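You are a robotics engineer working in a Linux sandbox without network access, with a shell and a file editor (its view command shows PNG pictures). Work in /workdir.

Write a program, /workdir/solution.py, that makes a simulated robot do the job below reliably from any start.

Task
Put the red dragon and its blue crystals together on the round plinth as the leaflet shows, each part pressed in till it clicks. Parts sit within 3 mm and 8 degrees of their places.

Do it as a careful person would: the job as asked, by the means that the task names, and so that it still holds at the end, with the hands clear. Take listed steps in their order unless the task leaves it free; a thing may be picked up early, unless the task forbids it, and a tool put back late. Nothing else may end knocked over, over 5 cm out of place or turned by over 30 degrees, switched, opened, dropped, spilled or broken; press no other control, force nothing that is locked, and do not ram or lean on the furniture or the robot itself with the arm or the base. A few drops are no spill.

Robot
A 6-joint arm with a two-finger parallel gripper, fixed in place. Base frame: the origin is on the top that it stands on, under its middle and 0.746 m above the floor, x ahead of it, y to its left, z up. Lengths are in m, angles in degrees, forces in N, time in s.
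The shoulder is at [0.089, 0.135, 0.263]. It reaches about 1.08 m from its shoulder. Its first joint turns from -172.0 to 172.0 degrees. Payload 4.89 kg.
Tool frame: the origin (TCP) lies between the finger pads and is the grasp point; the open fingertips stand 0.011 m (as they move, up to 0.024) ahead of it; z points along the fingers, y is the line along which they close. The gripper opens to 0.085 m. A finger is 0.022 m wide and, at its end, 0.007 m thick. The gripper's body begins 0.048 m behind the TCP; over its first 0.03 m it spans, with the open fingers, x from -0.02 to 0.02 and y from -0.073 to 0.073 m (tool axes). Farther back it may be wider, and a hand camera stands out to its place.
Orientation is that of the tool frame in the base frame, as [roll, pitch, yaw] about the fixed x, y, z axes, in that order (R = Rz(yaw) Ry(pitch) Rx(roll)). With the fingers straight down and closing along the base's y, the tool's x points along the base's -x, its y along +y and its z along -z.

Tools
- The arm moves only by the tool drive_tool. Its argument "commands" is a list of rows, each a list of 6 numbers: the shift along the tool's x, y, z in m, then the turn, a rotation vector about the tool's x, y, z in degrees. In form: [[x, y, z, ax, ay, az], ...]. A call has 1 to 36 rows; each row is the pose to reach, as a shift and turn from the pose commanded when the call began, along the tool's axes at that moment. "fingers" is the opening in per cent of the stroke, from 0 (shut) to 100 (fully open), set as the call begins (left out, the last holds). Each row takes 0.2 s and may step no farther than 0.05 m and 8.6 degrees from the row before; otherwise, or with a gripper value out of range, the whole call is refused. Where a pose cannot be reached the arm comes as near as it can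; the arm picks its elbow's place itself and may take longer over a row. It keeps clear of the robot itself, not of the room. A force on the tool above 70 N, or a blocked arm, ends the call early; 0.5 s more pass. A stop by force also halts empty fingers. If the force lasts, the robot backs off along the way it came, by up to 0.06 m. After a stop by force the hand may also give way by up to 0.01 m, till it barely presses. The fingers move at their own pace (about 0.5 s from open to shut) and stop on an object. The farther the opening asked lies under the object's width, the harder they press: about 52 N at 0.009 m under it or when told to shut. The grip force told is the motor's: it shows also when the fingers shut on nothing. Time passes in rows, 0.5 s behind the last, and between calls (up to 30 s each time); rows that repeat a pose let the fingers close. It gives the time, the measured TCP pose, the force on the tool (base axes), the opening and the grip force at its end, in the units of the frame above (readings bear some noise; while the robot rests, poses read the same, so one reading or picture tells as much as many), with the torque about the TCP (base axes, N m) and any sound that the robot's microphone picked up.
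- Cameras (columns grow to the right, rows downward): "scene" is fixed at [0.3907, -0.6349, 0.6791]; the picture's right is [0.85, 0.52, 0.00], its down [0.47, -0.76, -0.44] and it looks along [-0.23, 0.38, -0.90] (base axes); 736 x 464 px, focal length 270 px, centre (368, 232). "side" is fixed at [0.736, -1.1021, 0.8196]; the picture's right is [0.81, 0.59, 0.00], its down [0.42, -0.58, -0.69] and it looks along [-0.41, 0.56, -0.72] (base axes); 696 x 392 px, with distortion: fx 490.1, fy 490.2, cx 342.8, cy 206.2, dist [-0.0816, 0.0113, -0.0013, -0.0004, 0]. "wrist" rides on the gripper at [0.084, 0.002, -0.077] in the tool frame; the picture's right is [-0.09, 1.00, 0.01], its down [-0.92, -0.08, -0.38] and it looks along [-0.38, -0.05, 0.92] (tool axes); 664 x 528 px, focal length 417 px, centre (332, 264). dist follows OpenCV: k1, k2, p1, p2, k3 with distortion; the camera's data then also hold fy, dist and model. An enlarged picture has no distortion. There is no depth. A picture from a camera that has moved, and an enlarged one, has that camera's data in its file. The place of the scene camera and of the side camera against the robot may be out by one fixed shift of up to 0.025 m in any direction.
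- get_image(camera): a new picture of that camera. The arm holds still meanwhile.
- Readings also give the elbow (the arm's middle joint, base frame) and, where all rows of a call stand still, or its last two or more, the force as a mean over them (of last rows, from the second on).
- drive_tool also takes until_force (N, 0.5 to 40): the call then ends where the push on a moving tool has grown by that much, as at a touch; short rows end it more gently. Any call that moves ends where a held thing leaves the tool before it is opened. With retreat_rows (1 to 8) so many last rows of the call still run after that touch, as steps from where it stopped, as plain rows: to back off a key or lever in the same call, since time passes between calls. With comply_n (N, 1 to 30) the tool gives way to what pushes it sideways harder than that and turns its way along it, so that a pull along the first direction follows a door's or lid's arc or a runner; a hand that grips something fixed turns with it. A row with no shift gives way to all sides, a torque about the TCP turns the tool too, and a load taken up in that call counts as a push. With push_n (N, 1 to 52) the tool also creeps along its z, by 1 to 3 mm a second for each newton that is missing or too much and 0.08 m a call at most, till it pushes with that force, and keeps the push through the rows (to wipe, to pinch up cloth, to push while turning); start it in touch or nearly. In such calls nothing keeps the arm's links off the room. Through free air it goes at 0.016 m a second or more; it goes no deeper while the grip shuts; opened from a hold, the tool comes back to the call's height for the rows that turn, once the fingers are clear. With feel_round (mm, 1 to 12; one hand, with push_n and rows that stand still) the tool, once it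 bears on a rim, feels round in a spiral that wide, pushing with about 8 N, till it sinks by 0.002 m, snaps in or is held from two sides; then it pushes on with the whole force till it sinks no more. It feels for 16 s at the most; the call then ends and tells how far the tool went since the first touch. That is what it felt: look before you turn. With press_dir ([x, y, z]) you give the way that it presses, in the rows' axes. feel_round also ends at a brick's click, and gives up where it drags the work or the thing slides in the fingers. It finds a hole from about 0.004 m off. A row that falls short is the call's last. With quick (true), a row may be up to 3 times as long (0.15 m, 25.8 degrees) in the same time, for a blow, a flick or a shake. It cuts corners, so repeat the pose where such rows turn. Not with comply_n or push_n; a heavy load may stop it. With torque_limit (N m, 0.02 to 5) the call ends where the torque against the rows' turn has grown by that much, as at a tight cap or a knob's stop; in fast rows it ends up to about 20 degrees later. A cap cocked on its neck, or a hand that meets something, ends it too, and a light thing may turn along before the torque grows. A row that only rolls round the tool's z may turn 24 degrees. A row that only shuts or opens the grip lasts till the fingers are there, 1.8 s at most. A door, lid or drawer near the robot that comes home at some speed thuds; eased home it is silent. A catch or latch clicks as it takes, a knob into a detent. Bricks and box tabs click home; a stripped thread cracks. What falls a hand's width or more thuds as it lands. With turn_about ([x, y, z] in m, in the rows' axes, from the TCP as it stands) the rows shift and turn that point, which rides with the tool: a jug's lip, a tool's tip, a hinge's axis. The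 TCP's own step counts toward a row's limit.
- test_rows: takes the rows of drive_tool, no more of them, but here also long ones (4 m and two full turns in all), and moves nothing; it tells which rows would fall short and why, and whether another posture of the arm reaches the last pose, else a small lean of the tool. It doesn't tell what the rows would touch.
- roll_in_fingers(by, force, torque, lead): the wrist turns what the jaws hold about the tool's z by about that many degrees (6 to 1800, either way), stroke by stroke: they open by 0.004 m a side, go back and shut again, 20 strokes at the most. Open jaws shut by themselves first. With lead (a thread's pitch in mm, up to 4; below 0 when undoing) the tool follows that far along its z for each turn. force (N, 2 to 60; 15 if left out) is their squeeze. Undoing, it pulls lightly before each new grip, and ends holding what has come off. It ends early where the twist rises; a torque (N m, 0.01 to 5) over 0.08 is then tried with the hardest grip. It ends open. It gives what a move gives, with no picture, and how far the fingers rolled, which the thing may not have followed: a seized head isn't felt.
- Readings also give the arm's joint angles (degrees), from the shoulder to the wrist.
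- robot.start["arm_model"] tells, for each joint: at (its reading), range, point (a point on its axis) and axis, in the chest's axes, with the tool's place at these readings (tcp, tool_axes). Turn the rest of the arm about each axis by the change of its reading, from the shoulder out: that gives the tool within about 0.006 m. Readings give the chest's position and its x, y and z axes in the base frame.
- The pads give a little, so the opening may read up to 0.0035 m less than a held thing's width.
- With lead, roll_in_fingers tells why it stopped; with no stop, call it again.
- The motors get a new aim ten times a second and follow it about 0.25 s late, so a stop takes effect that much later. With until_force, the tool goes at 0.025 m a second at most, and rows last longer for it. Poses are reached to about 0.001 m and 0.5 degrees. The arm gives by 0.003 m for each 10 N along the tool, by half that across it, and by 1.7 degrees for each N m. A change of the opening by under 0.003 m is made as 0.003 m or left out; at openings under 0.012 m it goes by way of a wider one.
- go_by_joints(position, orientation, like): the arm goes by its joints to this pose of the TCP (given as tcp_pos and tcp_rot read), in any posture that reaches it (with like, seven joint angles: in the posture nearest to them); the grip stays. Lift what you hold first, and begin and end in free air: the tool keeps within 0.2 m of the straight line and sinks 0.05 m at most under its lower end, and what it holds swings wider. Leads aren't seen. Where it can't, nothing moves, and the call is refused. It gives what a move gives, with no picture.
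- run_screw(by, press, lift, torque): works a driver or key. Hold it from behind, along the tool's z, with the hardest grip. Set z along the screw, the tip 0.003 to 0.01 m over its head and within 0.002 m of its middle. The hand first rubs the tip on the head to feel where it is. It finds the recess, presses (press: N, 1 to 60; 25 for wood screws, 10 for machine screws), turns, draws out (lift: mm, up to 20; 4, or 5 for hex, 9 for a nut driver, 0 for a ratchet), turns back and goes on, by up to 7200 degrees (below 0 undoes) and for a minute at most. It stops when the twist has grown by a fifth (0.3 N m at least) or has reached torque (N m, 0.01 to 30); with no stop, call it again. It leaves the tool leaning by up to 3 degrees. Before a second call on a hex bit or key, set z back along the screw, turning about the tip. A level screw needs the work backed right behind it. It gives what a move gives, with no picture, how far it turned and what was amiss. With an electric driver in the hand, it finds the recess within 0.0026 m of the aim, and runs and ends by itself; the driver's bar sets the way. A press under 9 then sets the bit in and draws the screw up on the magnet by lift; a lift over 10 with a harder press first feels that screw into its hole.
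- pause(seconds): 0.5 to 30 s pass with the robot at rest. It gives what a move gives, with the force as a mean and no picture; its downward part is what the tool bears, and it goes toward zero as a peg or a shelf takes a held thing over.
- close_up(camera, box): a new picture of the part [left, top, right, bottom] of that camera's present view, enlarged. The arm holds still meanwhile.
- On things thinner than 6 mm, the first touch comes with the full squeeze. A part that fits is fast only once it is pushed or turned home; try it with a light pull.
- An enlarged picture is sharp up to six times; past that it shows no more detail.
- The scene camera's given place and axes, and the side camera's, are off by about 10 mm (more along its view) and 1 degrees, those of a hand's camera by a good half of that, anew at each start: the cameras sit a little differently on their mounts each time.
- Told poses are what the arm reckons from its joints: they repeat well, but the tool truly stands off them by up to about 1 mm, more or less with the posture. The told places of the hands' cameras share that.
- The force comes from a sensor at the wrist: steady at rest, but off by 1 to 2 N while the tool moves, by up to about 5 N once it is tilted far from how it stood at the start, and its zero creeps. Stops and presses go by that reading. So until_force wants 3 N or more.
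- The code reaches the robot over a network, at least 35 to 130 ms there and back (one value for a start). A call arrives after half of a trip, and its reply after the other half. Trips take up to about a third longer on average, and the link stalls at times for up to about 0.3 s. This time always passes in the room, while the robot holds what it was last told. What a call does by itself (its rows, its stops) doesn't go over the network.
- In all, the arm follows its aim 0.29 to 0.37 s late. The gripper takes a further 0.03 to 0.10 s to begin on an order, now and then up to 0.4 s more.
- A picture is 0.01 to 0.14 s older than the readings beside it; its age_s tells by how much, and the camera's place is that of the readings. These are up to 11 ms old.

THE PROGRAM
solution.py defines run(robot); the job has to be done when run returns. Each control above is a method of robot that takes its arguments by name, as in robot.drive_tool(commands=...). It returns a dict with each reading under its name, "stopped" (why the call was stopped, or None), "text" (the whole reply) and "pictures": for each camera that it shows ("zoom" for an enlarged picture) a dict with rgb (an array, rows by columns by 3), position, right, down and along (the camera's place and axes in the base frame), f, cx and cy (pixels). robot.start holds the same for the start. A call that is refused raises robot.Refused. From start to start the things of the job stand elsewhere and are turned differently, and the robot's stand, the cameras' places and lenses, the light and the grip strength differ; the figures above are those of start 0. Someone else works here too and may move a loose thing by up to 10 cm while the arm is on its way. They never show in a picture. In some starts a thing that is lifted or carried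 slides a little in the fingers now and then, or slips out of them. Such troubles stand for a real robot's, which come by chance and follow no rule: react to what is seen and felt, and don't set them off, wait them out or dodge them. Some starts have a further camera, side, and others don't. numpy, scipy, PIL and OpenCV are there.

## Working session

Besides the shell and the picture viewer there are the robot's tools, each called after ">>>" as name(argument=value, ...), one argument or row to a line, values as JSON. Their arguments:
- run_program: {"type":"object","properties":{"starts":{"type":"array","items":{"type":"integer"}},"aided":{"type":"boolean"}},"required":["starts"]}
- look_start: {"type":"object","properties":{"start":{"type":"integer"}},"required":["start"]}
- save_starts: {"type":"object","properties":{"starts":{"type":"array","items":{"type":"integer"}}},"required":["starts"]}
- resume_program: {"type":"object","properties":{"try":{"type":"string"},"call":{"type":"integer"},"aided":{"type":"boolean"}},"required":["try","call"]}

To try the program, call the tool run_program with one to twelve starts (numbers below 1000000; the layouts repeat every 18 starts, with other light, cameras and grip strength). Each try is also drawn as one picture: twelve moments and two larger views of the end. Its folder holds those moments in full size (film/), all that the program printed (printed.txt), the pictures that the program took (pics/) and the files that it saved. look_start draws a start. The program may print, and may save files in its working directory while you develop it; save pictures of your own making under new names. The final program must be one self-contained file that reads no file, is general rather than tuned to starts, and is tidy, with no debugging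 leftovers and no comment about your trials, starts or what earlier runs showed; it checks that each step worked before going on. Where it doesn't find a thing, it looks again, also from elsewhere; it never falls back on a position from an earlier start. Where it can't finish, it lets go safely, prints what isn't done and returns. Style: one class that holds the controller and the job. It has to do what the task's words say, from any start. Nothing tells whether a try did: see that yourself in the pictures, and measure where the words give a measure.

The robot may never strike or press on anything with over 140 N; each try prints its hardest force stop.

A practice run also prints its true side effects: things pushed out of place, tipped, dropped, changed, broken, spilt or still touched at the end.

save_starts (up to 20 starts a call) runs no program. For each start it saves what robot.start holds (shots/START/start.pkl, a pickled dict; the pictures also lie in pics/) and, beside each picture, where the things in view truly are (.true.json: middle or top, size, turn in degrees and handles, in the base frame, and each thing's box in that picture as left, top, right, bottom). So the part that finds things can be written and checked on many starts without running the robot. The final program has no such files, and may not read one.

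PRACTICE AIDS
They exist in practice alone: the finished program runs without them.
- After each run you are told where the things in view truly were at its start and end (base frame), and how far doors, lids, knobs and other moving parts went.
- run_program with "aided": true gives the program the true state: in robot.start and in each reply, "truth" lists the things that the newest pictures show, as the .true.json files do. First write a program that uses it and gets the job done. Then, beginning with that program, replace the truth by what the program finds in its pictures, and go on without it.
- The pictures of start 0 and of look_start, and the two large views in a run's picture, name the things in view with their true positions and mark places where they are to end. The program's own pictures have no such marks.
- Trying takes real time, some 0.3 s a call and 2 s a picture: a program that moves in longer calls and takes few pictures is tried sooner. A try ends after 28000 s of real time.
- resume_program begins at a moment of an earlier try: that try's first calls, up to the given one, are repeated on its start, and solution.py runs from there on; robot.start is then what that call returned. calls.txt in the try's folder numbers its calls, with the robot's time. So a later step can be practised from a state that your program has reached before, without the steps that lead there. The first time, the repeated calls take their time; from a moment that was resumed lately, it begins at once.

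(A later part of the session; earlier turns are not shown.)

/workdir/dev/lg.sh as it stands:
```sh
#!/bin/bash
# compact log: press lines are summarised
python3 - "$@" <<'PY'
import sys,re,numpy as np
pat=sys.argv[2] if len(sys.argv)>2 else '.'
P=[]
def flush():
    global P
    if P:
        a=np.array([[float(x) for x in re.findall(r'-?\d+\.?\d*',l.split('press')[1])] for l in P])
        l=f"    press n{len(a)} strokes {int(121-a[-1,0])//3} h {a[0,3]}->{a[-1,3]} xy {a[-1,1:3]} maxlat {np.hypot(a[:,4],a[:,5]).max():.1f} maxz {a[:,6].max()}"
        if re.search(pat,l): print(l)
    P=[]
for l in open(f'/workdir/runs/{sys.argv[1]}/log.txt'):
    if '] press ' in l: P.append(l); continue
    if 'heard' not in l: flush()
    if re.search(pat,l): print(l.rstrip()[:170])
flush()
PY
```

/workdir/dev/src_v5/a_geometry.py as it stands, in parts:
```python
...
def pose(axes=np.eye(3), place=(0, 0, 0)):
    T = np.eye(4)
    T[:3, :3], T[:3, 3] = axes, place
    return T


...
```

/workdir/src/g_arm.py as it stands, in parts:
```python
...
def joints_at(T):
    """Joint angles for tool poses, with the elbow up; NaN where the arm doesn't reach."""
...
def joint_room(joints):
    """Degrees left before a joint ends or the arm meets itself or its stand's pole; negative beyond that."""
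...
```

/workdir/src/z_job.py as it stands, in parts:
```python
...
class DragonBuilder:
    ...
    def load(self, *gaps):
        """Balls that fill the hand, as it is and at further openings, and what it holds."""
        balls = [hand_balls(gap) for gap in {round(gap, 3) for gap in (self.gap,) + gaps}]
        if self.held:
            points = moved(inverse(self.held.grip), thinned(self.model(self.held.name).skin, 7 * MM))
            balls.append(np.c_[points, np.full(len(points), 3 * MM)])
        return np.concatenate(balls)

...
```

```bash
cd /workdir && cat runs/041_start80/log.txt | cut -c1-250; dev/lg.sh 041_start75 | sed -n '/checkpoint crystal/,$p' | head -60; grep -h -B2 SETBACK runs/041_start{72,77,81,84,85}/log.txt | grep -v "] press" | cut -c1-220
```

```text
[0s p0] stopped [-0.2006, -0.7497, 0.3869] [180.0, 0.0, 180.0] [0.6, 0.0, 0.6] [-0.03, 0.09, -0.01] out of reach, approached as far as the arm can: row 2 (row 2: the arm would meet the robot's body; short by 0.005 m and 0.0 degrees)
[1s p0] stopped [-0.2006, -0.7497, 0.387] [180.0, 0.0, 180.0] [0.8, -0.3, 0.6] [0.02, 0.11, -0.01] out of reach, approached as far as the arm can: row 1 (row 1: the arm would meet the robot's body; short by 0.012 m and 2.0 degrees)
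[3s p0] stopped [-0.2006, -0.7497, 0.3869] [180.0, 0.0, 180.0] [0.5, -0.4, 0.5] [0.04, 0.06, -0.01] out of reach, approached as far as the arm can: row 1 (row 1: the arm would meet the robot's body; short by 0.012 m and 2.0 degrees)
[5s p0] stopped [-0.2006, -0.7497, 0.3869] [180.0, 0.0, 180.0] [0.4, -0.4, 0.6] [0.04, 0.05, -0.01] out of reach, approached as far as the arm can: row 1 (row 1: the arm would meet the robot's body; short by 0.012 m and 2.0 degrees)
[7s p0] stopped [-0.2006, -0.7497, 0.3869] [180.0, 0.0, 180.0] [0.6, -0.2, 0.9] [0.0, 0.08, -0.01] out of reach, approached as far as the arm can: row 1 (row 1: the arm would meet the robot's body; short by 0.026 m and 1.0 degrees)
[9s p0] stopped [-0.2006, -0.7497, 0.3869] [180.0, 0.0, 180.0] [0.5, -0.3, 0.6] [0.02, 0.07, 0.0] out of reach, approached as far as the arm can: row 1 (row 1: the arm would meet the robot's body; short by 0.026 m and 0.0 degrees)
[11s p0] stopped [-0.2006, -0.7497, 0.387] [180.0, 0.0, 180.0] [0.4, -0.4, 0.8] [0.02, 0.05, -0.01] out of reach, approached as far as the arm can: row 1 (row 1: the arm would meet the robot's body; short by 0.013 m and 1.0 degrees)
[13s p0] stopped [-0.2006, -0.7497, 0.3869] [180.0, 0.0, 180.0] [0.4, -0.4, 0.8] [0.04, 0.05, 0.0] out of reach, approached as far as the arm can: row 1 (row 1: the arm would meet the robot's body; short by 0.039 m and 3.0 degrees)
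[15s p0] no route [-119. 44. 37. 81. 90. -119.] [ 56. 8. 94. 102. 90. -45.]
[15s p0] SETBACK the plinth and the leaflet weren't found
[15s p0] stopped [-0.2006, -0.7497, 0.3869] [180.0, 0.0, 180.0] [0.6, -0.2, 0.5] [0.0, 0.08, -0.01] out of reach, approached as far as the arm can: row 1 (row 1: the arm would meet the robot's body; short by 0.027 m and 0.0 degrees)
[17s p0] stopped [-0.2006, -0.7497, 0.3869] [180.0, 0.0, 180.0] [0.5, -0.1, 0.4] [-0.02, 0.07, -0.01] out of reach, approached as far as the arm can: row 1 (row 1: the arm would meet the robot's body; short by 0.012 m and 2.0 degrees)
[19s p0] stopped [-0.2006, -0.7497, 0.3869] [180.0, 0.0, 180.0] [0.5, -0.4, 0.4] [0.03, 0.07, -0.01] out of reach, approached as far as the arm can: row 1 (row 1: the arm would meet the robot's body; short by 0.012 m and 2.0 degrees)
[20s p0] stopped [-0.2006, -0.7497, 0.3869] [180.0, 0.0, 180.0] [0.4, -0.3, 0.6] [0.02, 0.05, -0.01] out of reach, approached as far as the arm can: row 1 (row 1: the arm would meet the robot's body; short by 0.012 m and 2.0 degrees)
[22s p0] stopped [-0.2006, -0.7497, 0.3869] [180.0, 0.0, 180.0] [0.3, -0.2, 0.4] [0.0, 0.04, -0.01] out of reach, approached as far as the arm can: row 1 (row 1: the arm would meet the robot's body; short by 0.026 m and 1.0 degrees)
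[24s p0] stopped [-0.2006, -0.7497, 0.387] [180.0, 0.0, 180.0] [0.4, -0.2, 0.6] [0.01, 0.05, 0.0] out of reach, approached as far as the arm can: row 1 (row 1: the arm would meet the robot's body; short by 0.026 m and 0.0 degrees)
[26s p0] stopped [-0.2006, -0.7497, 0.3869] [180.0, 0.0, 180.0] [0.5, -0.5, 0.6] [0.04, 0.07, -0.01] out of reach, approached as far as the arm can: row 1 (row 1: the arm would meet the robot's body; short by 0.013 m and 1.0 degrees)
[28s p0] stopped [-0.2006, -0.7497, 0.3869] [180.0, 0.0, 180.0] [0.1, -0.4, 0.6] [0.03, 0.01, -0.01] out of reach, approached as far as the arm can: row 1 (row 1: the arm would meet the robot's body; short by 0.039 m and 3.0 degrees)
[30s p0] no route [-119. 44. 37. 81. 90. -119.] [ 56. 8. 94. 102. 90. -45.]
[30s p0] SETBACK the plinth and the leaflet weren't found
[30s p0] stopped [-0.2006, -0.7497, 0.3869] [180.0, 0.0, 180.0] [0.5, -0.2, 0.3] [0.01, 0.08, -0.01] out of reach, approached as far as the arm can: row 1 (row 1: the arm would meet the robot's body; short by 0.027 m and 0.0 degrees)
[32s p0] stopped [-0.2006, -0.7497, 0.3869] [180.0, 0.0, 180.0] [0.4, -0.4, 0.7] [0.03, 0.06, -0.01] out of reach, approached as far as the arm can: row 1 (row 1: the arm would meet the robot's body; short by 0.012 m and 2.0 degrees)
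[34s p0] stopped [-0.2006, -0.7497, 0.3869] [180.0, 0.0, 180.0] [0.3, -0.3, 0.7] [0.01, 0.04, -0.01] out of reach, approached as far as the arm can: row 1 (row 1: the arm would meet the robot's body; short by 0.012 m and 2.0 degrees)
[36s p0] stopped [-0.2006, -0.7497, 0.3869] [180.0, 0.0, 180.0] [0.5, -0.4, 0.4] [0.03, 0.06, -0.01] out of reach, approached as far as the arm can: row 1 (row 1: the arm would meet the robot's body; short by 0.012 m and 2.0 degrees)
[38s p0] stopped [-0.2006, -0.7497, 0.3869] [180.0, 0.0, 180.0] [0.4, -0.2, 0.5] [0.01, 0.06, -0.01] out of reach, approached as far as the arm can: row 1 (row 1: the arm would meet the robot's body; short by 0.026 m and 1.0 degrees)
[40s p0] stopped [-0.2006, -0.7497, 0.3869] [180.0, 0.0, 180.0] [0.4, -0.3, 0.5] [0.02, 0.07, -0.01] out of reach, approached as far as the arm can: row 1 (row 1: the arm would meet the robot's body; short by 0.026 m and 0.0 degrees)
[41s p0] stopped [-0.2006, -0.7497, 0.3869] [180.0, 0.0, 180.0] [0.3, -0.1, 0.7] [-0.01, 0.04, -0.01] out of reach, approached as far as the arm can: row 1 (row 1: the arm would meet the robot's body; short by 0.013 m and 1.0 degrees)
[43s p0] stopped [-0.2006, -0.7497, 0.3869] [180.0, 0.0, 180.0] [0.4, -0.4, 0.4] [0.03, 0.06, -0.01] out of reach, approached as far as the arm can: row 1 (row 1: the arm would meet the robot's body; short by 0.039 m and 3.0 degrees)
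[45s p0] no route [-119. 44. 37. 81. 90. -119.] [ 56. 8. 94. 102. 90. -45.]
[45s p0] SETBACK the plinth and the leaflet weren't found
Stopped: the plinth and the leaflet weren't found. Not mounted: crystal, body, tail, right wing, left wing, neck, head.
[123s p27] === checkpoint crystal call 82
[134s p30] locate crystal 0.93 [0. 0.506] up [-1. -0. 0.01]
[134s p30] plan crystal 21.7 ['table', 'plinth'] () False
[143s p30] grasp 8 z [ 0.85 -0.15 -0.5 ] tilt 31.0
[143s p31] pregrasp 0.94 [-0.1 -0. 0. ]
[147s p31] gripped 10.0 9.6 [ 0.8 0.5 -0.1]
[150s p32] in hand 0.82 [-0.9 -0.9 -0.1] [-1.4 1.4 2.8] gap 10.0
[160s p32] carried to table 7.95 up [0. 0. 1.] tilt 61.0
[162s p33] in hand 0.93 [ 0.3 0.7 -0. ] [ 0.7 -0.3 0.8] gap 10.0
    press n5 strokes 0 h -0.9->-1.0 xy [ 0.4 -0.4] maxlat 0.6 maxz 3.5
[175s p33] TRUE crystal cluster [0.299 0.109 0.002] -> [0.668 0.079 0.015] 1.0 0
[175s p34] plinth check 0.89 doubted []
[183s p36] locate crystal 0.97 [0. 0.491] up [ 0. -0. 1.]
[183s p36] plan crystal 3.21 ['plinth'] () False
[191s p36] grasp 1 z [ 0. 0. -1.] tilt 0.0
[191s p37] pregrasp 0.97 [-0.1 0.2 0. ]
[196s p37] gripped 19.2 19.21 [ 0. -0.1 0.6]
[199s p38] in hand 0.93 [0.1 0.1 0.1] [ 0.1 0.1 -0. ] gap 19.2
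[201s p38] stopped [0.5542, 0.2436, 0.0914] [179.8, 0.0, -147.1] [-0.1, -0.3, 0.3] [0.04, -0.01, -0.01] stopped in row 9: the held thing left the tool; the commanded pose
[203s p38] SETBACK the crystal slipped out of the fingers
[206s p38] TRUE crystal cluster [0.668 0.079 0.015] -> [0.551 0.217 0.021] 78.0 89
[280s p54] SETBACK the crystal wasn't found
[358s p70] SETBACK the crystal wasn't found
[435s p86] SETBACK the crystal wasn't found
[513s p102] SETBACK the crystal wasn't found
[590s p118] SETBACK the crystal wasn't found
[669s p134] SETBACK the crystal wasn't found
Stopped: the crystal wasn't found. Not mounted: crystal, body, tail, right wing, left wing, neck, head.
[145s p29] TRUE crystal cluster [ 0.377 -0.507 0.005] -> [ 0.412 -0.457 0.005] 115.0 89
[145s p30] pregrasp 0.31 [-0. -0. -0.]
[145s p30] SETBACK the crystal isn't where it was
--
[194s p41] in hand 0.93 [-0.1 0.1 -0.8] [ 0.2 0.8 -0.5] gap 21.2
[194s p41] stopped [0.3536, -0.4537, 0.1096] [-144.1, 3.9, 45.9] [-1.0, -1.3, 0.2] [0.11, -0.09, -0.13] stopped in row 12: the held thing left the tool; the commanded pose is now the measured one
[198s p41] SETBACK the crystal slipped out of the fingers
--
[730s p92] in hand 0.81 [ 5.2 -2.5 -6.7] [ 3. -0.9 6.5] gap 7.6
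[730s p92] aim 0.82 [ 0.4 0. -0.3] -0.08
[747s p92] SETBACK the tail didn't go into its hole
--
[840s p103] in hand 0.78 [-0.3 -0.1 -0.4] [ 0.2 0. -0.1] gap 8.8
[845s p103] stopped [0.306, -0.6906, 0.1306] [152.9, -19.9, -11.0] [0.9, 1.0, 0.6] [-0.03, 0.1, -0.12] stopped in row 8: the held thing left the tool; the commanded pose is now the measured one
[847s p103] SETBACK the tail slipped out of the fingers
--
[1292s p158] in hand 0.9 [-0.2 3.4 -1.3] [7.1 2. 3.3] gap 6.8
[1292s p158] stopped [0.4214, -0.4792, 0.0898] [160.3, 11.3, 158.9] [-0.3, 1.0, -0.7] [-0.07, -0.03, -0.07] stopped in row 5: the held thing left the tool; the commanded pose is now the measured one
[1294s p158] SETBACK the head slipped out of the fingers
--
[542s p74] gripped 11.9 11.76 [ 0.4 -0.3 0.3]
[542s p74] stopped [0.169, -0.7498, 0.0893] [179.5, 12.6, 90.1] [-1.2, -1.0, -0.2] [0.11, -0.16, 0.05] stopped in row 6: the held thing left the tool; the commanded pose is now the measured one
[544s p74] SETBACK the right wing slipped out of the fingers
--
[349s p53] pregrasp 0.88 [ 0.4 -0.2 -0.1]
[354s p53] gripped 0.0 7.67 [-3.1 -1.8 -2.1]
[356s p53] SETBACK the fingers didn't get hold of the tail
--
[435s p65] pregrasp 0.62 [ 0.2 -0.4 -0.2]
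[439s p65] gripped 0.0 7.46 [ 0.7 -0.4 -1.1]
[442s p65] SETBACK the fingers didn't get hold of the tail
--
[327s p51] gripped 13.9 16.33 [-0.9 1.5 4.5]
[327s p51] stopped [0.0676, -0.6979, 0.0764] [-179.9, -53.8, -135.4] [-1.0, 0.6, 0.6] [-0.02, -0.01, 0.05] stopped in row 6: the held thing left the tool; the commanded pose is now the measured one
[328s p51] SETBACK the body slipped out of the fingers
--
[695s p89] no route [-118. 51. 114. 199. 47. -146.] [-92. 56. 72. 80. 115. 58.]
[695s p89] no route [-118. 51. 114. 199. 47. -146.] [-99. 46. 93. 94. 120. 52.]
[710s p89] SETBACK there is no place for the tail in this grip
--
[739s p94] in hand 0.87 [-0.3 -0.1 0.3] [-0. 0.5 0.3] gap 9.9
[739s p94] stopped [0.0824, -0.6776, 0.0873] [126.8, -3.7, 39.4] [2.8, -0.3, 0.6] [0.1, 0.29, -0.24] stopped in row 2: the held thing left the tool; the commanded pose is now the measured one
[742s p94] SETBACK the tail slipped out of the fingers
--
[856s p108] in hand 0.71 [-1.5 1.2 -0.5] [1.3 1.5 0.1] gap 8.4
[856s p108] stopped [0.0794, -0.7838, 0.219] [128.4, 8.1, -7.9] [1.8, 0.1, 1.4] [0.14, 0.22, -0.26] stopped in row 6: the held thing left the tool; the commanded pose is now the measured one
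[860s p108] SETBACK the tail slipped out of the fingers
--
[1130s p142] in hand 0.83 [-0.3 0.2 -0.1] [ 1.3 -1.4 -0.4] gap 20.8
[1130s p142] stopped [0.2464, -0.5215, 0.1861] [-174.4, -6.2, 52.4] [0.9, -0.2, -0.2] [0.02, 0.15, 0.0] stopped in row 7: the held thing left the tool; the commanded pose is now the measured one
[1133s p142] SETBACK the tail slipped out of the fingers
--
[1866s p219] in hand 0.92 [ 4.9 3.8 -2.9] [ 5.9 -9.4 -1.8] gap 7.1
[1866s p219] stopped [0.0229, -0.5314, 0.1276] [161.3, -48.1, 118.2] [0.7, 0.3, -1.6] [0.17, 0.06, 0.07] stopped in row 2: the held thing left the tool; the commanded pose is now the measured one
[1869s p219] SETBACK the head slipped out of the fingers
```

```bash
cd /workdir && cat src/j_survey.py && cd dev && python3 t15.py 041_start75 0.8 39 40 41 42 43 44
```

```text
# ---------------------------------------------------------------- finding things in wide pictures

def view_of(picture):
    U, _, V = np.linalg.svd(np.stack([picture["right"], picture["down"], picture["along"]], 1))
    told, rgb = pose(U @ V, picture["position"]), picture["rgb"].astype(np.float32)
    return Record(rgb=rgb, told=told, pose=told, f=picture["f"], centre=np.array([picture["cx"], picture["cy"]]) - 0.5,
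                  cover=np.zeros(rgb.shape[:2], np.float32), on_red=np.zeros(rgb.shape[:2], bool), doubt=0.3)


def spot_plinth(view, centre, half):
    """The place that looks most like a colourless disc of the plinth's size on the warm-coloured top."""
    step = 4 * MM
    grid = level_grid(centre, half, step)
    pixels = project(view, grid)
    seen = within(view, pixels) & (sample(view.cover, pixels) == 0)
    warmth = np.where(seen, -cv2.blur(blueness(sample(view.rgb, pixels)), (3, 3)), np.nan)
    around = np.radians(np.arange(0, 360, 20))
    inner, rim, outer = (np.array([np.roll(warmth, np.round(k * radius / step).astype(int), (0, 1))
                                   for k in np.c_[np.cos(around), np.sin(around)]]) for radius in (0.05, 0.072, 0.102))
    contrast = np.nan_to_num(outer - np.maximum(rim, (inner + rim) / 2)).clip(-0.2, 0.4)
    score = cv2.blur(np.sort(contrast, 0)[2:12].mean(0), (5, 5))
    return Record(place=grid[np.unravel_index(score.argmax(), score.shape)], score=score.max())


def fit_standing(views, mesh, T, size, reaches, doubt):
    """Refine place, heading and size (doubt in mm, degrees and per cent) of a thing that stands level."""
    cameras = [inverse(view.pose) for view in views]

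    def placed(x, k):
        sized = np.diag([size * (1 + x[4] / 100)] * 3 + [1])
        return shift(np.r_[x[5 + 2 * k:][:2], 0] * MM) @ cameras[k] @ T @ level(x[:3] * MM, x[3]) @ sized

    x, _, share = fit_edges(views, mesh, placed, np.r_[doubt, np.repeat([view.doubt for view in views], 2)], reaches)
    return Record(pose=T @ level(x[:3] * MM, x[3]), size=size * (1 + x[4] / 100), share=share)


def best_of(fits):
    return max(fits, key=lambda fit: fit.share)


def fit_plinth(views, mesh, foot, sizes, size_doubt):
    """The plinth's pose and size, from a rough place."""
    doubt = (10, 10, 0.1, 15, size_doubt)
    fit = best_of(fit_standing(views[:2], mesh, level(foot, yaw), size, (12, 8, 5, 3), doubt)
                  for yaw in range(0, 360, 24) for size in sizes)
    fit = best_of(fit_standing(views[:2], mesh, fit.pose @ turn(UP * yaw), fit.size, (5, 3, 2, 1), doubt)
                  for yaw in range(0, 360, 90))
    return best_of(fit_standing(views, mesh, shift(UP * rise * MM) @ fit.pose, fit.size, (2, 1.5, 1, 0.6, 0.6),
                                (5, 5, 1, 5, size_doubt)) for rise in (0, -2, 2))


def fit_leaflet(views, mesh, plinth):
    """The pose and size of the big pale card that leans back behind the plinth."""
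    maps = []
    for view in views:
        rgb = cv2.blur(view.rgb, (3, 3))
        pale = soft((0.2 - np.hypot(redness(rgb), blueness(rgb) + 0.08)) / 0.05) * soft((rgb[..., 1] - 85) / 20)
        ink = cv2.morphologyEx(rgb[..., 1], cv2.MORPH_BLACKHAT, np.ones((21, 21))) > 0.5 * rgb[..., 1]
        paper = cv2.morphologyEx(pale, cv2.MORPH_CLOSE, np.ones((21, 21)))
        maps.append(np.pad((pale + paper - 1 + 2 * paper * ink) * (view.cover == 0), 1))
    across, up = (grid.ravel() for grid in np.meshgrid(np.linspace(-1.25, 1.25, 26), np.linspace(-0.25, 0.95, 13)))
    half, deep, high = mesh.points.max(0)
    points = np.c_[across * half, (2 * up - 1) * deep, np.maximum(up, 0) * high]
    weights = np.where((abs(across) < 1) & (up > 0), 1, -0.5 * (up < 0.4))

    def score(x):
        turns = Rotation.from_rotvec(x[:, 2:] * UP).as_matrix()
        places = points @ turns.transpose(0, 2, 1) + (x * [1, 1, 0] + plinth)[:, None]
        return sum(sample(votes.astype(np.float32), project(view, places) + 1) @ weights
                   for view, votes in zip(views, maps))

    rng = np.random.default_rng(4)
    yaw, aside, behind = rng.uniform((-np.pi, -0.35, 0.15), (np.pi, 0.35, 0.6), (4000, 3)).T
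    x = np.c_[aside * np.cos(yaw) - behind * np.sin(yaw), aside * np.sin(yaw) + behind * np.cos(yaw), yaw]
    for stride in (1, 0.7, 0.5, 0.3, 0.2, 0.1, 0):
        x = x[np.argsort(-score(x))[:20]]
        x = np.r_[x, np.repeat(x, 20, 0) + rng.normal(size=(400, 3)) * [0.04, 0.04, 0.15] * stride]
    return best_of(fit_standing(views, mesh, level(x[0] * [1, 1, 0] + plinth, np.degrees(x[0, 2])), size,
                                (25, 15, 10, 6, 4, 3), (20, 20, 2, 5, 5)) for size in (0.95, 1.05))


def blobs(views, centre, half, blue=False):
    """Lumps of space that are red (or blue) in all the views that show them, the largest first."""
    step = 6 * MM
    space = level_grid(centre, half, step) + UP * np.arange(0.5 * step, 0.15, step)[:, None, None, None]
    shape, space = space.shape[:3], space.reshape(-1, space.shape[2], 3).astype(np.float32)
    hits, seen = np.zeros((2,) + space.shape[:2], np.float32)
    for view in views:
        rgb = cv2.blur(view.rgb, (3, 3))
        tint = blueness(rgb) if blue else redness(rgb)
        usual = cv2.morphologyEx(cv2.blur(tint, (5, 5)), cv2.MORPH_OPEN, np.ones((int(view.f / 4),) * 2))
        mask = (tint > np.maximum(usual + 0.35, 0.3 if blue else 0.6)) & (view.cover == 0)
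        local = moved(inverse(view.pose).astype(np.float32), space)
        pixels = to_pixels(view, local)
        shown = within(view, pixels) & (sample(view.cover, pixels) == 0)
        hits += shown * sample(cv2.dilate(mask.astype(np.float32), np.ones((5, 5))), pixels)
        seen += shown
    labels, count = ndimage.label(((hits > 1.7) & (hits > 0.78 * seen)).reshape(shape), np.ones((3, 3, 3)))
    at = labels.ravel() > 0
    space, labels = space.reshape(-1, 3)[at], labels.ravel()[at]
    lumps = [space[labels == k + 1].astype(float) for k in range(count)]
    return [Record(centre=lump.mean(0), top=lump[:, 2].max(), size=len(lump),
                   radius=np.percentile(length(lump - lump.mean(0)), 95))
            for lump in sorted(lumps, key=len, reverse=True) if len(lump) >= 12]
```

View /workdir/v/a.png

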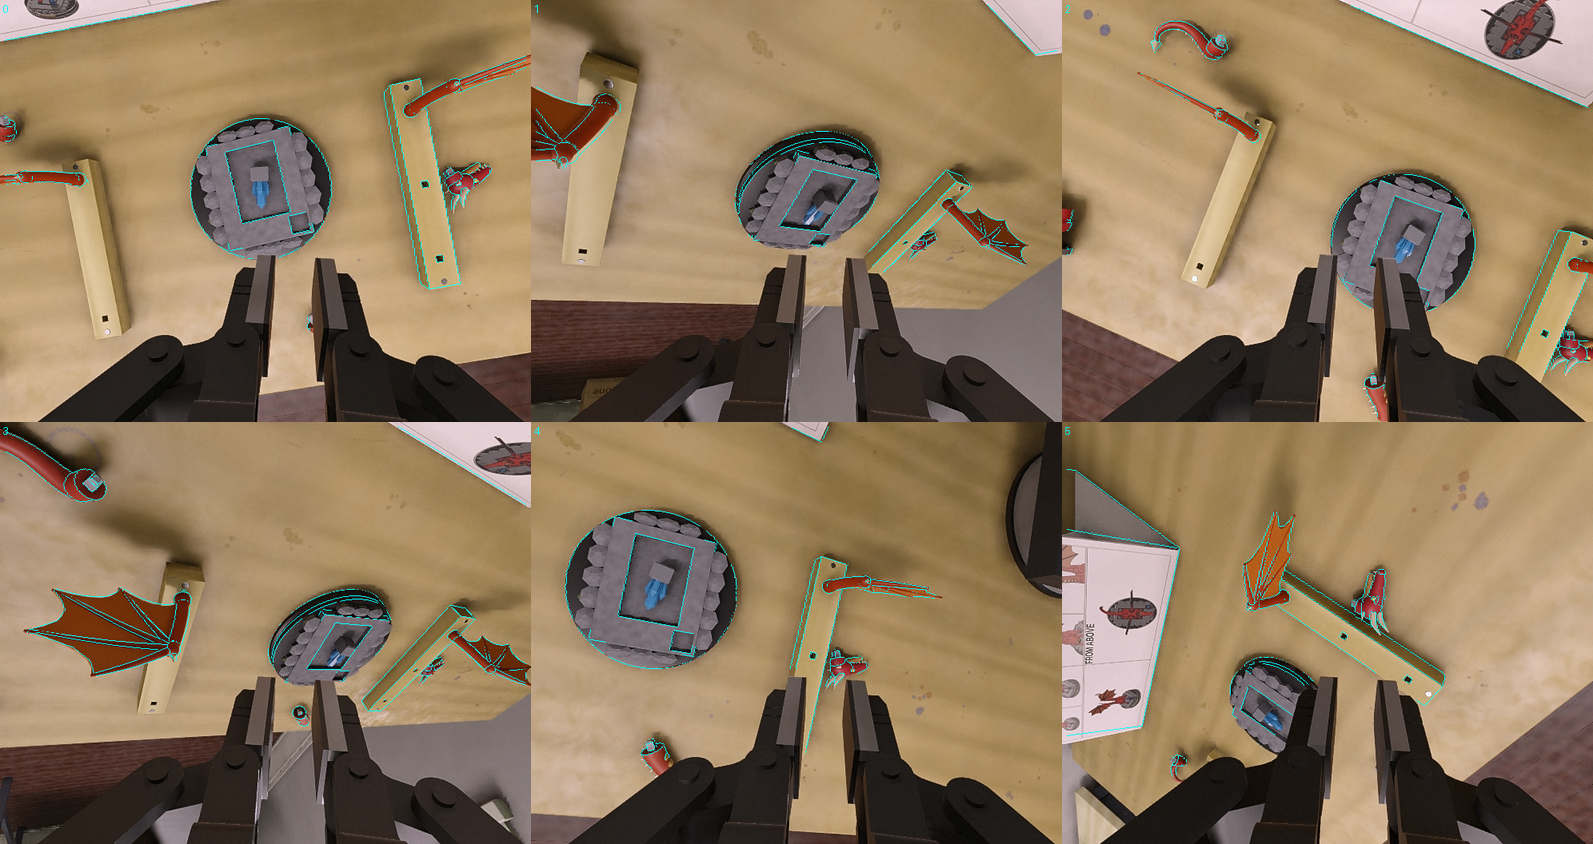

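>>> save_starts(
  starts=[80],
)

```text
shots/80: start.pkl, pics/000_scene.true.json, pics/000_wrist.true.json, pics/000_side.true.json
```

```bash
cd /workdir && head -24 runs/041_start75/log.txt | cut -c1-200; cat src/e_search.py; cd dev; python3 - <<'E'
from devjob import *
s=pickle.load(open('/workdir/shots/80/start.pkl','rb')); print(s['tcp_pos'],s['tcp_rot'],s['joint angles'])
import glob
for f in sorted(glob.glob('/workdir/runs/0[34]*/state_crystal.pkl')):
    P=pickle.load(open(f,'rb'))['poses']
    m=[n for n in list(SEATS)+list(RACKS) if n not in P]
    if m: print(f,m)
for f in sorted(glob.glob('/workdir/shots/*/start.pkl')):
    s=pickle.load(open(f,'rb')); T=pose(Rotation.from_euler("xyz", s["tcp_rot"], degrees=True).as_matrix(), s["tcp_pos"])
    if joint_room(joints_at(T))<15: print(f,s['tcp_pos'],s['joint angles'],joint_room(joints_at(T)))
E
```

```text
[4s p1] plinth spot [0.552 0.206 0.015] [0.552 0.218 0.015] 0.22
[21s p5] leaflet 0.83 [ 0.614 -0.115 0. ] 1.03
[46s p13] plinth 8 0.88 [ 0.553 0.219 -0.008] 0.91 0.02 [ 3.691 0.024 -2.517 0.017 -0.678 0.041]
[46s p13] leaflet 0.84 [ 0.61 -0.118 -0.005] 1.02
[59s p15] try right wing 0.53 0.19 [0.352 0.177 0.053] (np.float64(0.023603151207921332), np.float64(7.879855107460592))
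[59s p15] try left wing 0.85 0.9 [0.352 0.177 0.053] (np.float64(0.023028185252544586), np.float64(2.786791302856294))
[68s p17] try right wing 0.5 0.32 [0.772 0.152 0.052] (np.float64(0.009076152945617422), np.float64(1.675978338514723))
[68s p17] try right wing 0.82 [0.772 0.152 0.052] 177 0.05 0.1
[77s p19] try tail 0.87 [0.856 0.066 0.005] 118 0.04 0.03
[88s p21] try head 0.87 [0.332 0.266 0.01 ] 127 0.03 0.05
[98s p23] try neck 0.9 [0.519 0.394 0.008] 93 0.03 0.04
[112s p25] try body 0.84 [0.976 0.323 0.018] 703 0.04 0.06
[123s p27] try crystal 0.9 [0.301 0.103 0.006] 38 0.02 0.03
[123s p27] === checkpoint crystal call 82
[134s p30] locate crystal 0.93 [0. 0.506] up [-1. -0. 0.01]
[134s p30] plan crystal 21.7 ['table', 'plinth'] () False
[143s p30] grasp 8 z [ 0.85 -0.15 -0.5 ] tilt 31.0
[143s p31] pregrasp 0.94 [-0.1 -0. 0. ]
[147s p31] gripped 10.0 9.6 [ 0.8 0.5 -0.1]
[150s p32] in hand 0.82 [-0.9 -0.9 -0.1] [-1.4 1.4 2.8] gap 10.0
[160s p32] carried to table 7.95 up [0. 0. 1.] tilt 61.0
[162s p33] in hand 0.93 [ 0.3 0.7 -0. ] [ 0.7 -0.3 0.8] gap 10.0
[166s p33] press 121 [ 0.3 -0.5 -0.9] [0.1 0.3 1. ]
[166s p33] press 121 [ 0.4 -0.4 -0.9] [0.1 0.2 0.7]
# ---------------------------------------------------------------- finding a part by its colours

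SIGHTS = directions(240)


def soft(x):
    return np.clip(0.5 + 0.5 * x, 0, 1)


def evidence(view):
    """For each colour of the models, how much each pixel speaks for or against it."""
    rgb = cv2.GaussianBlur(view.rgb, (0, 0), 0.7)
    warm, yellow = redness(rgb), np.log((rgb[..., 1] + 10) / (rgb[..., 2] + 10))
    red, tint = warm - 0.25 * yellow, np.hypot(warm, yellow)
    red = soft((red - np.clip(np.percentile(red[::4, ::4], 40), 0.15, 0.4) - 0.3) / 0.1)
    warm = soft((warm - np.clip(np.median(warm[::4, ::4]), 0.1, 0.45) - 0.2) / 0.08)
    blue = soft((blueness(rgb) - 0.35) / 0.12)
    pale = soft((0.7 * np.clip(np.median(tint[::4, ::4]), 0.3, 0.6) - tint) / 0.08)
    pale *= soft((rgb[..., 1] - 60) / 20) * (1 - blue)
    votes = np.zeros((VAGUE + 1,) + red.shape, np.float32)
    votes[RED], votes[BLUE], votes[SKIN] = 2 * red - 1, 2 * blue - 1, warm - 0.5
    votes[GREY] = votes[IVORY] = 0.4 * pale - 0.2 - 0.8 * (red + blue)
    votes[YELLOW] = 0.2 - 0.8 * red - 0.5 * pale
    return votes


@cache
def shape_of(name, scale):
    """A part's mesh, with points that stand for what shows of it from each of SIGHTS."""
    mesh = mesh_of(SOLIDS[name], scale)
    middle = (mesh.points.min(0) + mesh.points.max(0)) / 2
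    radius = length(mesh.points - middle).max()
    points, colours, areas = [], [], []
    for sight in SIGHTS:
        right = unit(np.cross(sight, UP))
        view = Record(pose=pose(np.c_[right, np.cross(sight, right), sight], middle - 0.3 * sight),
                      f=31 * 0.3 / radius, centre=np.array([32, 32]), rgb=np.empty((65, 65)))
        shown, near = render(view, mesh, np.eye(4))
        at = np.argwhere(shown >= 0)
        areas.append(len(at) * (radius / 31) ** 2)
        at = at[np.sort(np.arange(160) * 0.618034 % 1 * len(at)).astype(int)]
        points.append(view.pose[:3, 3] + rays(view, at[:, ::-1]) / near[tuple(at.T)][:, None])
        colours.append(mesh.colours[mesh.patches[shown[tuple(at.T)]]])
    points, colours = np.array(points), np.array(colours)
    heart = points[np.isin(colours, (RED, BLUE, SKIN))].mean(0)
    return Record(mesh=mesh, middle=middle, radius=radius, heart=heart, points=(points - heart).astype(np.float32),
                  colours=colours, areas=np.array(areas))


def vote_map(view, centre, radius):
    """A view's evidence around a place, at about 0.7 mm a pixel, sharp and blurred."""
    seen = moved(inverse(view.pose), centre)
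    votes = evidence(view)
    votes *= np.where(view.cover > 0, np.where(votes > 0, 0, view.cover * seen[2] < 1), 1)
    gain = min(1.0, max(seen[2], 0.05) / view.f / (0.7 * MM))
    sharp = np.pad([cv2.resize(v, None, fx=gain, fy=gain, interpolation=cv2.INTER_AREA) for v in votes],
                   ((0, 0), (1, 1), (1, 1)))
    blur = 0.08 * radius * view.f * gain / max(seen[2], 0.05)
    blurred = np.pad([cv2.GaussianBlur(v[1:-1, 1:-1], (0, 0), blur) for v in sharp], ((0, 0), (1, 1), (1, 1)))
    return Record(pose=view.pose, f=view.f * gain, centre=(view.centre + 0.5) * gain + 0.5, depth=seen[2],
                  votes=(blurred, sharp))


def vote(maps, shape, axes, hearts, sharp=True):
    """For many poses, the area that agrees with the pictures less the area that doesn't, in mm^2."""
    total = 0
    for view in maps:
        turned = (view.pose[:3, :3].T @ axes).astype(np.float32)
        seen = moved(inverse(view.pose), hearts).astype(np.float32)
        sight = (np.einsum("nij,ni->nj", turned, seen) @ SIGHTS.T).argmax(1)
        pixels = to_pixels(view, shape.points[sight] @ turned.transpose(0, 2, 1) + seen[:, None])
        votes = view.votes[sharp]
        u, v = (np.clip(pixels[..., k] + 0.5, 0, votes.shape[2 - k] - 1).astype(int) for k in (0, 1))
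        total = total + votes[shape.colours[sight], v, u].mean(1) * shape.areas[sight] * (view.depth / seen[:, 2]) ** 2
    return total / len(maps) / MM ** 2


def guesses(maps, shape, centre, scatter, turns=None, freedom=(1, 1, 1), count=10):
    """The best distinct poses of a shape around a place, found by random climbs from many turns."""
    rng = np.random.default_rng(1)
    turns = Rotation.random(1200, rng) if turns is None else turns
    hearts = centre + rng.normal(size=(len(turns), 3)) * scatter
    for keep, rounds, stride, sharp in ((1200, 7, 1.0, False), (300, 25, 0.6, False), (80, 50, 0.25, True)):
        score = vote(maps, shape, turns.as_matrix(), hearts, sharp)
        best = np.argsort(-score)[:keep]
        turns, hearts, score = turns[best], hearts[best], score[best]
        for _ in range(rounds):
            step = rng.normal(size=(2, len(score), 3)) * rng.random((2, len(score), 1)) * stride
            tried = Rotation.from_rotvec(step[0] * freedom * 0.3) * turns, hearts + step[1] * 0.15 * shape.radius
            new = vote(maps, shape, tried[0].as_matrix(), tried[1], sharp)
            new[length(tried[1] - centre) > 3 * scatter + 0.4 * shape.radius] = -np.inf
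            better = (new > score)[:, None]
            turns = Rotation.from_quat(np.where(better, tried[0].as_quat(), turns.as_quat()))
            hearts, score = np.where(better, tried[1], hearts), np.maximum(new, score)
    found = []
    for k in np.argsort(-score):
        T = pose(turns[k].as_matrix(), hearts[k]) @ shift(-shape.heart)
        if len(found) < count and all(apart(T, other.pose)[1] > 20 for other in found):
            found.append(Record(pose=T, score=score[k]))
    return found


def search(views, shape, centre, scatter, **limits):
    """The pose of a shape near a place, with no guess of how it is turned."""
    maps = [vote_map(view, centre, shape.radius) for view in views]
    best = None
    for guess in guesses(maps, shape, centre, scatter, **limits):
        fit = refine(views, shape, guess.pose, np.geomspace(0.1 * shape.radius / MM, 0.5, 8))
        if best is None or fit.share > best.share:
            best = fit
        if best.share > 0.8:
            break
    return best
[-0.2004, -0.7496, 0.4248] [180.0, 0.0, 180.0] [-118.9, 45.9, 0.0, 28.0, 74.0, 90.0, -118.9]
/workdir/runs/037_start55/state_crystal.pkl ['right rack']
/workdir/runs/041_start75/state_crystal.pkl ['right rack']
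/workdir/shots/1/start.pkl [0.0703, -0.5883, 0.2682] [-102.2, 15.7, 0.0, 98.7, 114.5, 90.0, -102.2] 6.076032236282499
/workdir/shots/11/start.pkl [0.0809, 0.469, 0.2557] [70.8, 0.9, 0.0, 118.1, 119.1, 90.0, 70.9] 12.977028216696388
/workdir/shots/13/start.pkl [0.0699, -0.555, 0.2652] [-103.0, 11.7, 0.0, 104.3, 116.0, 90.0, -102.9] 8.377083773642116
/workdir/shots/15/start.pkl [0.3019, -0.3666, 0.2724] [-74.4, -4.6, 0.0, 120.7, 116.2, 90.0, -74.3] 7.438413327562052
/workdir/shots/17/start.pkl [0.1466, -0.5851, 0.3091] [-94.7, 14.2, 0.0, 94.2, 108.4, 90.0, -94.7] 11.435331849862493
/workdir/shots/19/start.pkl [0.3212, -0.4326, 0.3368] [-74.3, 1.4, 0.0, 104.7, 106.1, 90.0, -74.3] 13.450245922184013
/workdir/shots/20/start.pkl [0.2543, -0.3541, 0.3134] [-80.6, -12.5, 0.0, 120.7, 108.3, 90.0, -80.6] -0.44720633857521364
/workdir/shots/37/start.pkl [0.278, -0.4103, 0.2838] [-78.8, -1.6, 0.0, 116.0, 114.3, 90.0, -78.7] 10.42121503588972
/workdir/shots/4/start.pkl [0.0782, -0.6262, 0.2749] [-100.7, 20.3, 0.0, 91.4, 111.7, 90.0, -100.6] 5.7294353358561265
/workdir/shots/42/start.pkl [0.4012, -0.2525, 0.262] [-54.9, -6.0, 0.0, 123.6, 117.5, 90.0, -54.9] 6.009941423775261
/workdir/shots/47/start.pkl [0.3792, 0.2738, 0.3144] [22.0, -9.9, 0.0, 118.5, 108.5, 90.0, 22.0] 2.182098937375798
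/workdir/shots/5/start.pkl [0.0934, -0.6398, 0.3031] [-98.9, 21.0, 0.0, 86.0, 107.0, 90.1, -98.8] 7.064984749398338
/workdir/shots/8/start.pkl [0.0949, -0.4613, 0.3216] [-102.5, -4.0, 0.0, 112.3, 108.4, 90.0, -102.5] 8.000107131714579
/workdir/shots/80/start.pkl [-0.2004, -0.7496, 0.4248] [-118.9, 45.9, 0.0, 28.0, 74.0, 90.0, -118.9] 2.050813607027734
```

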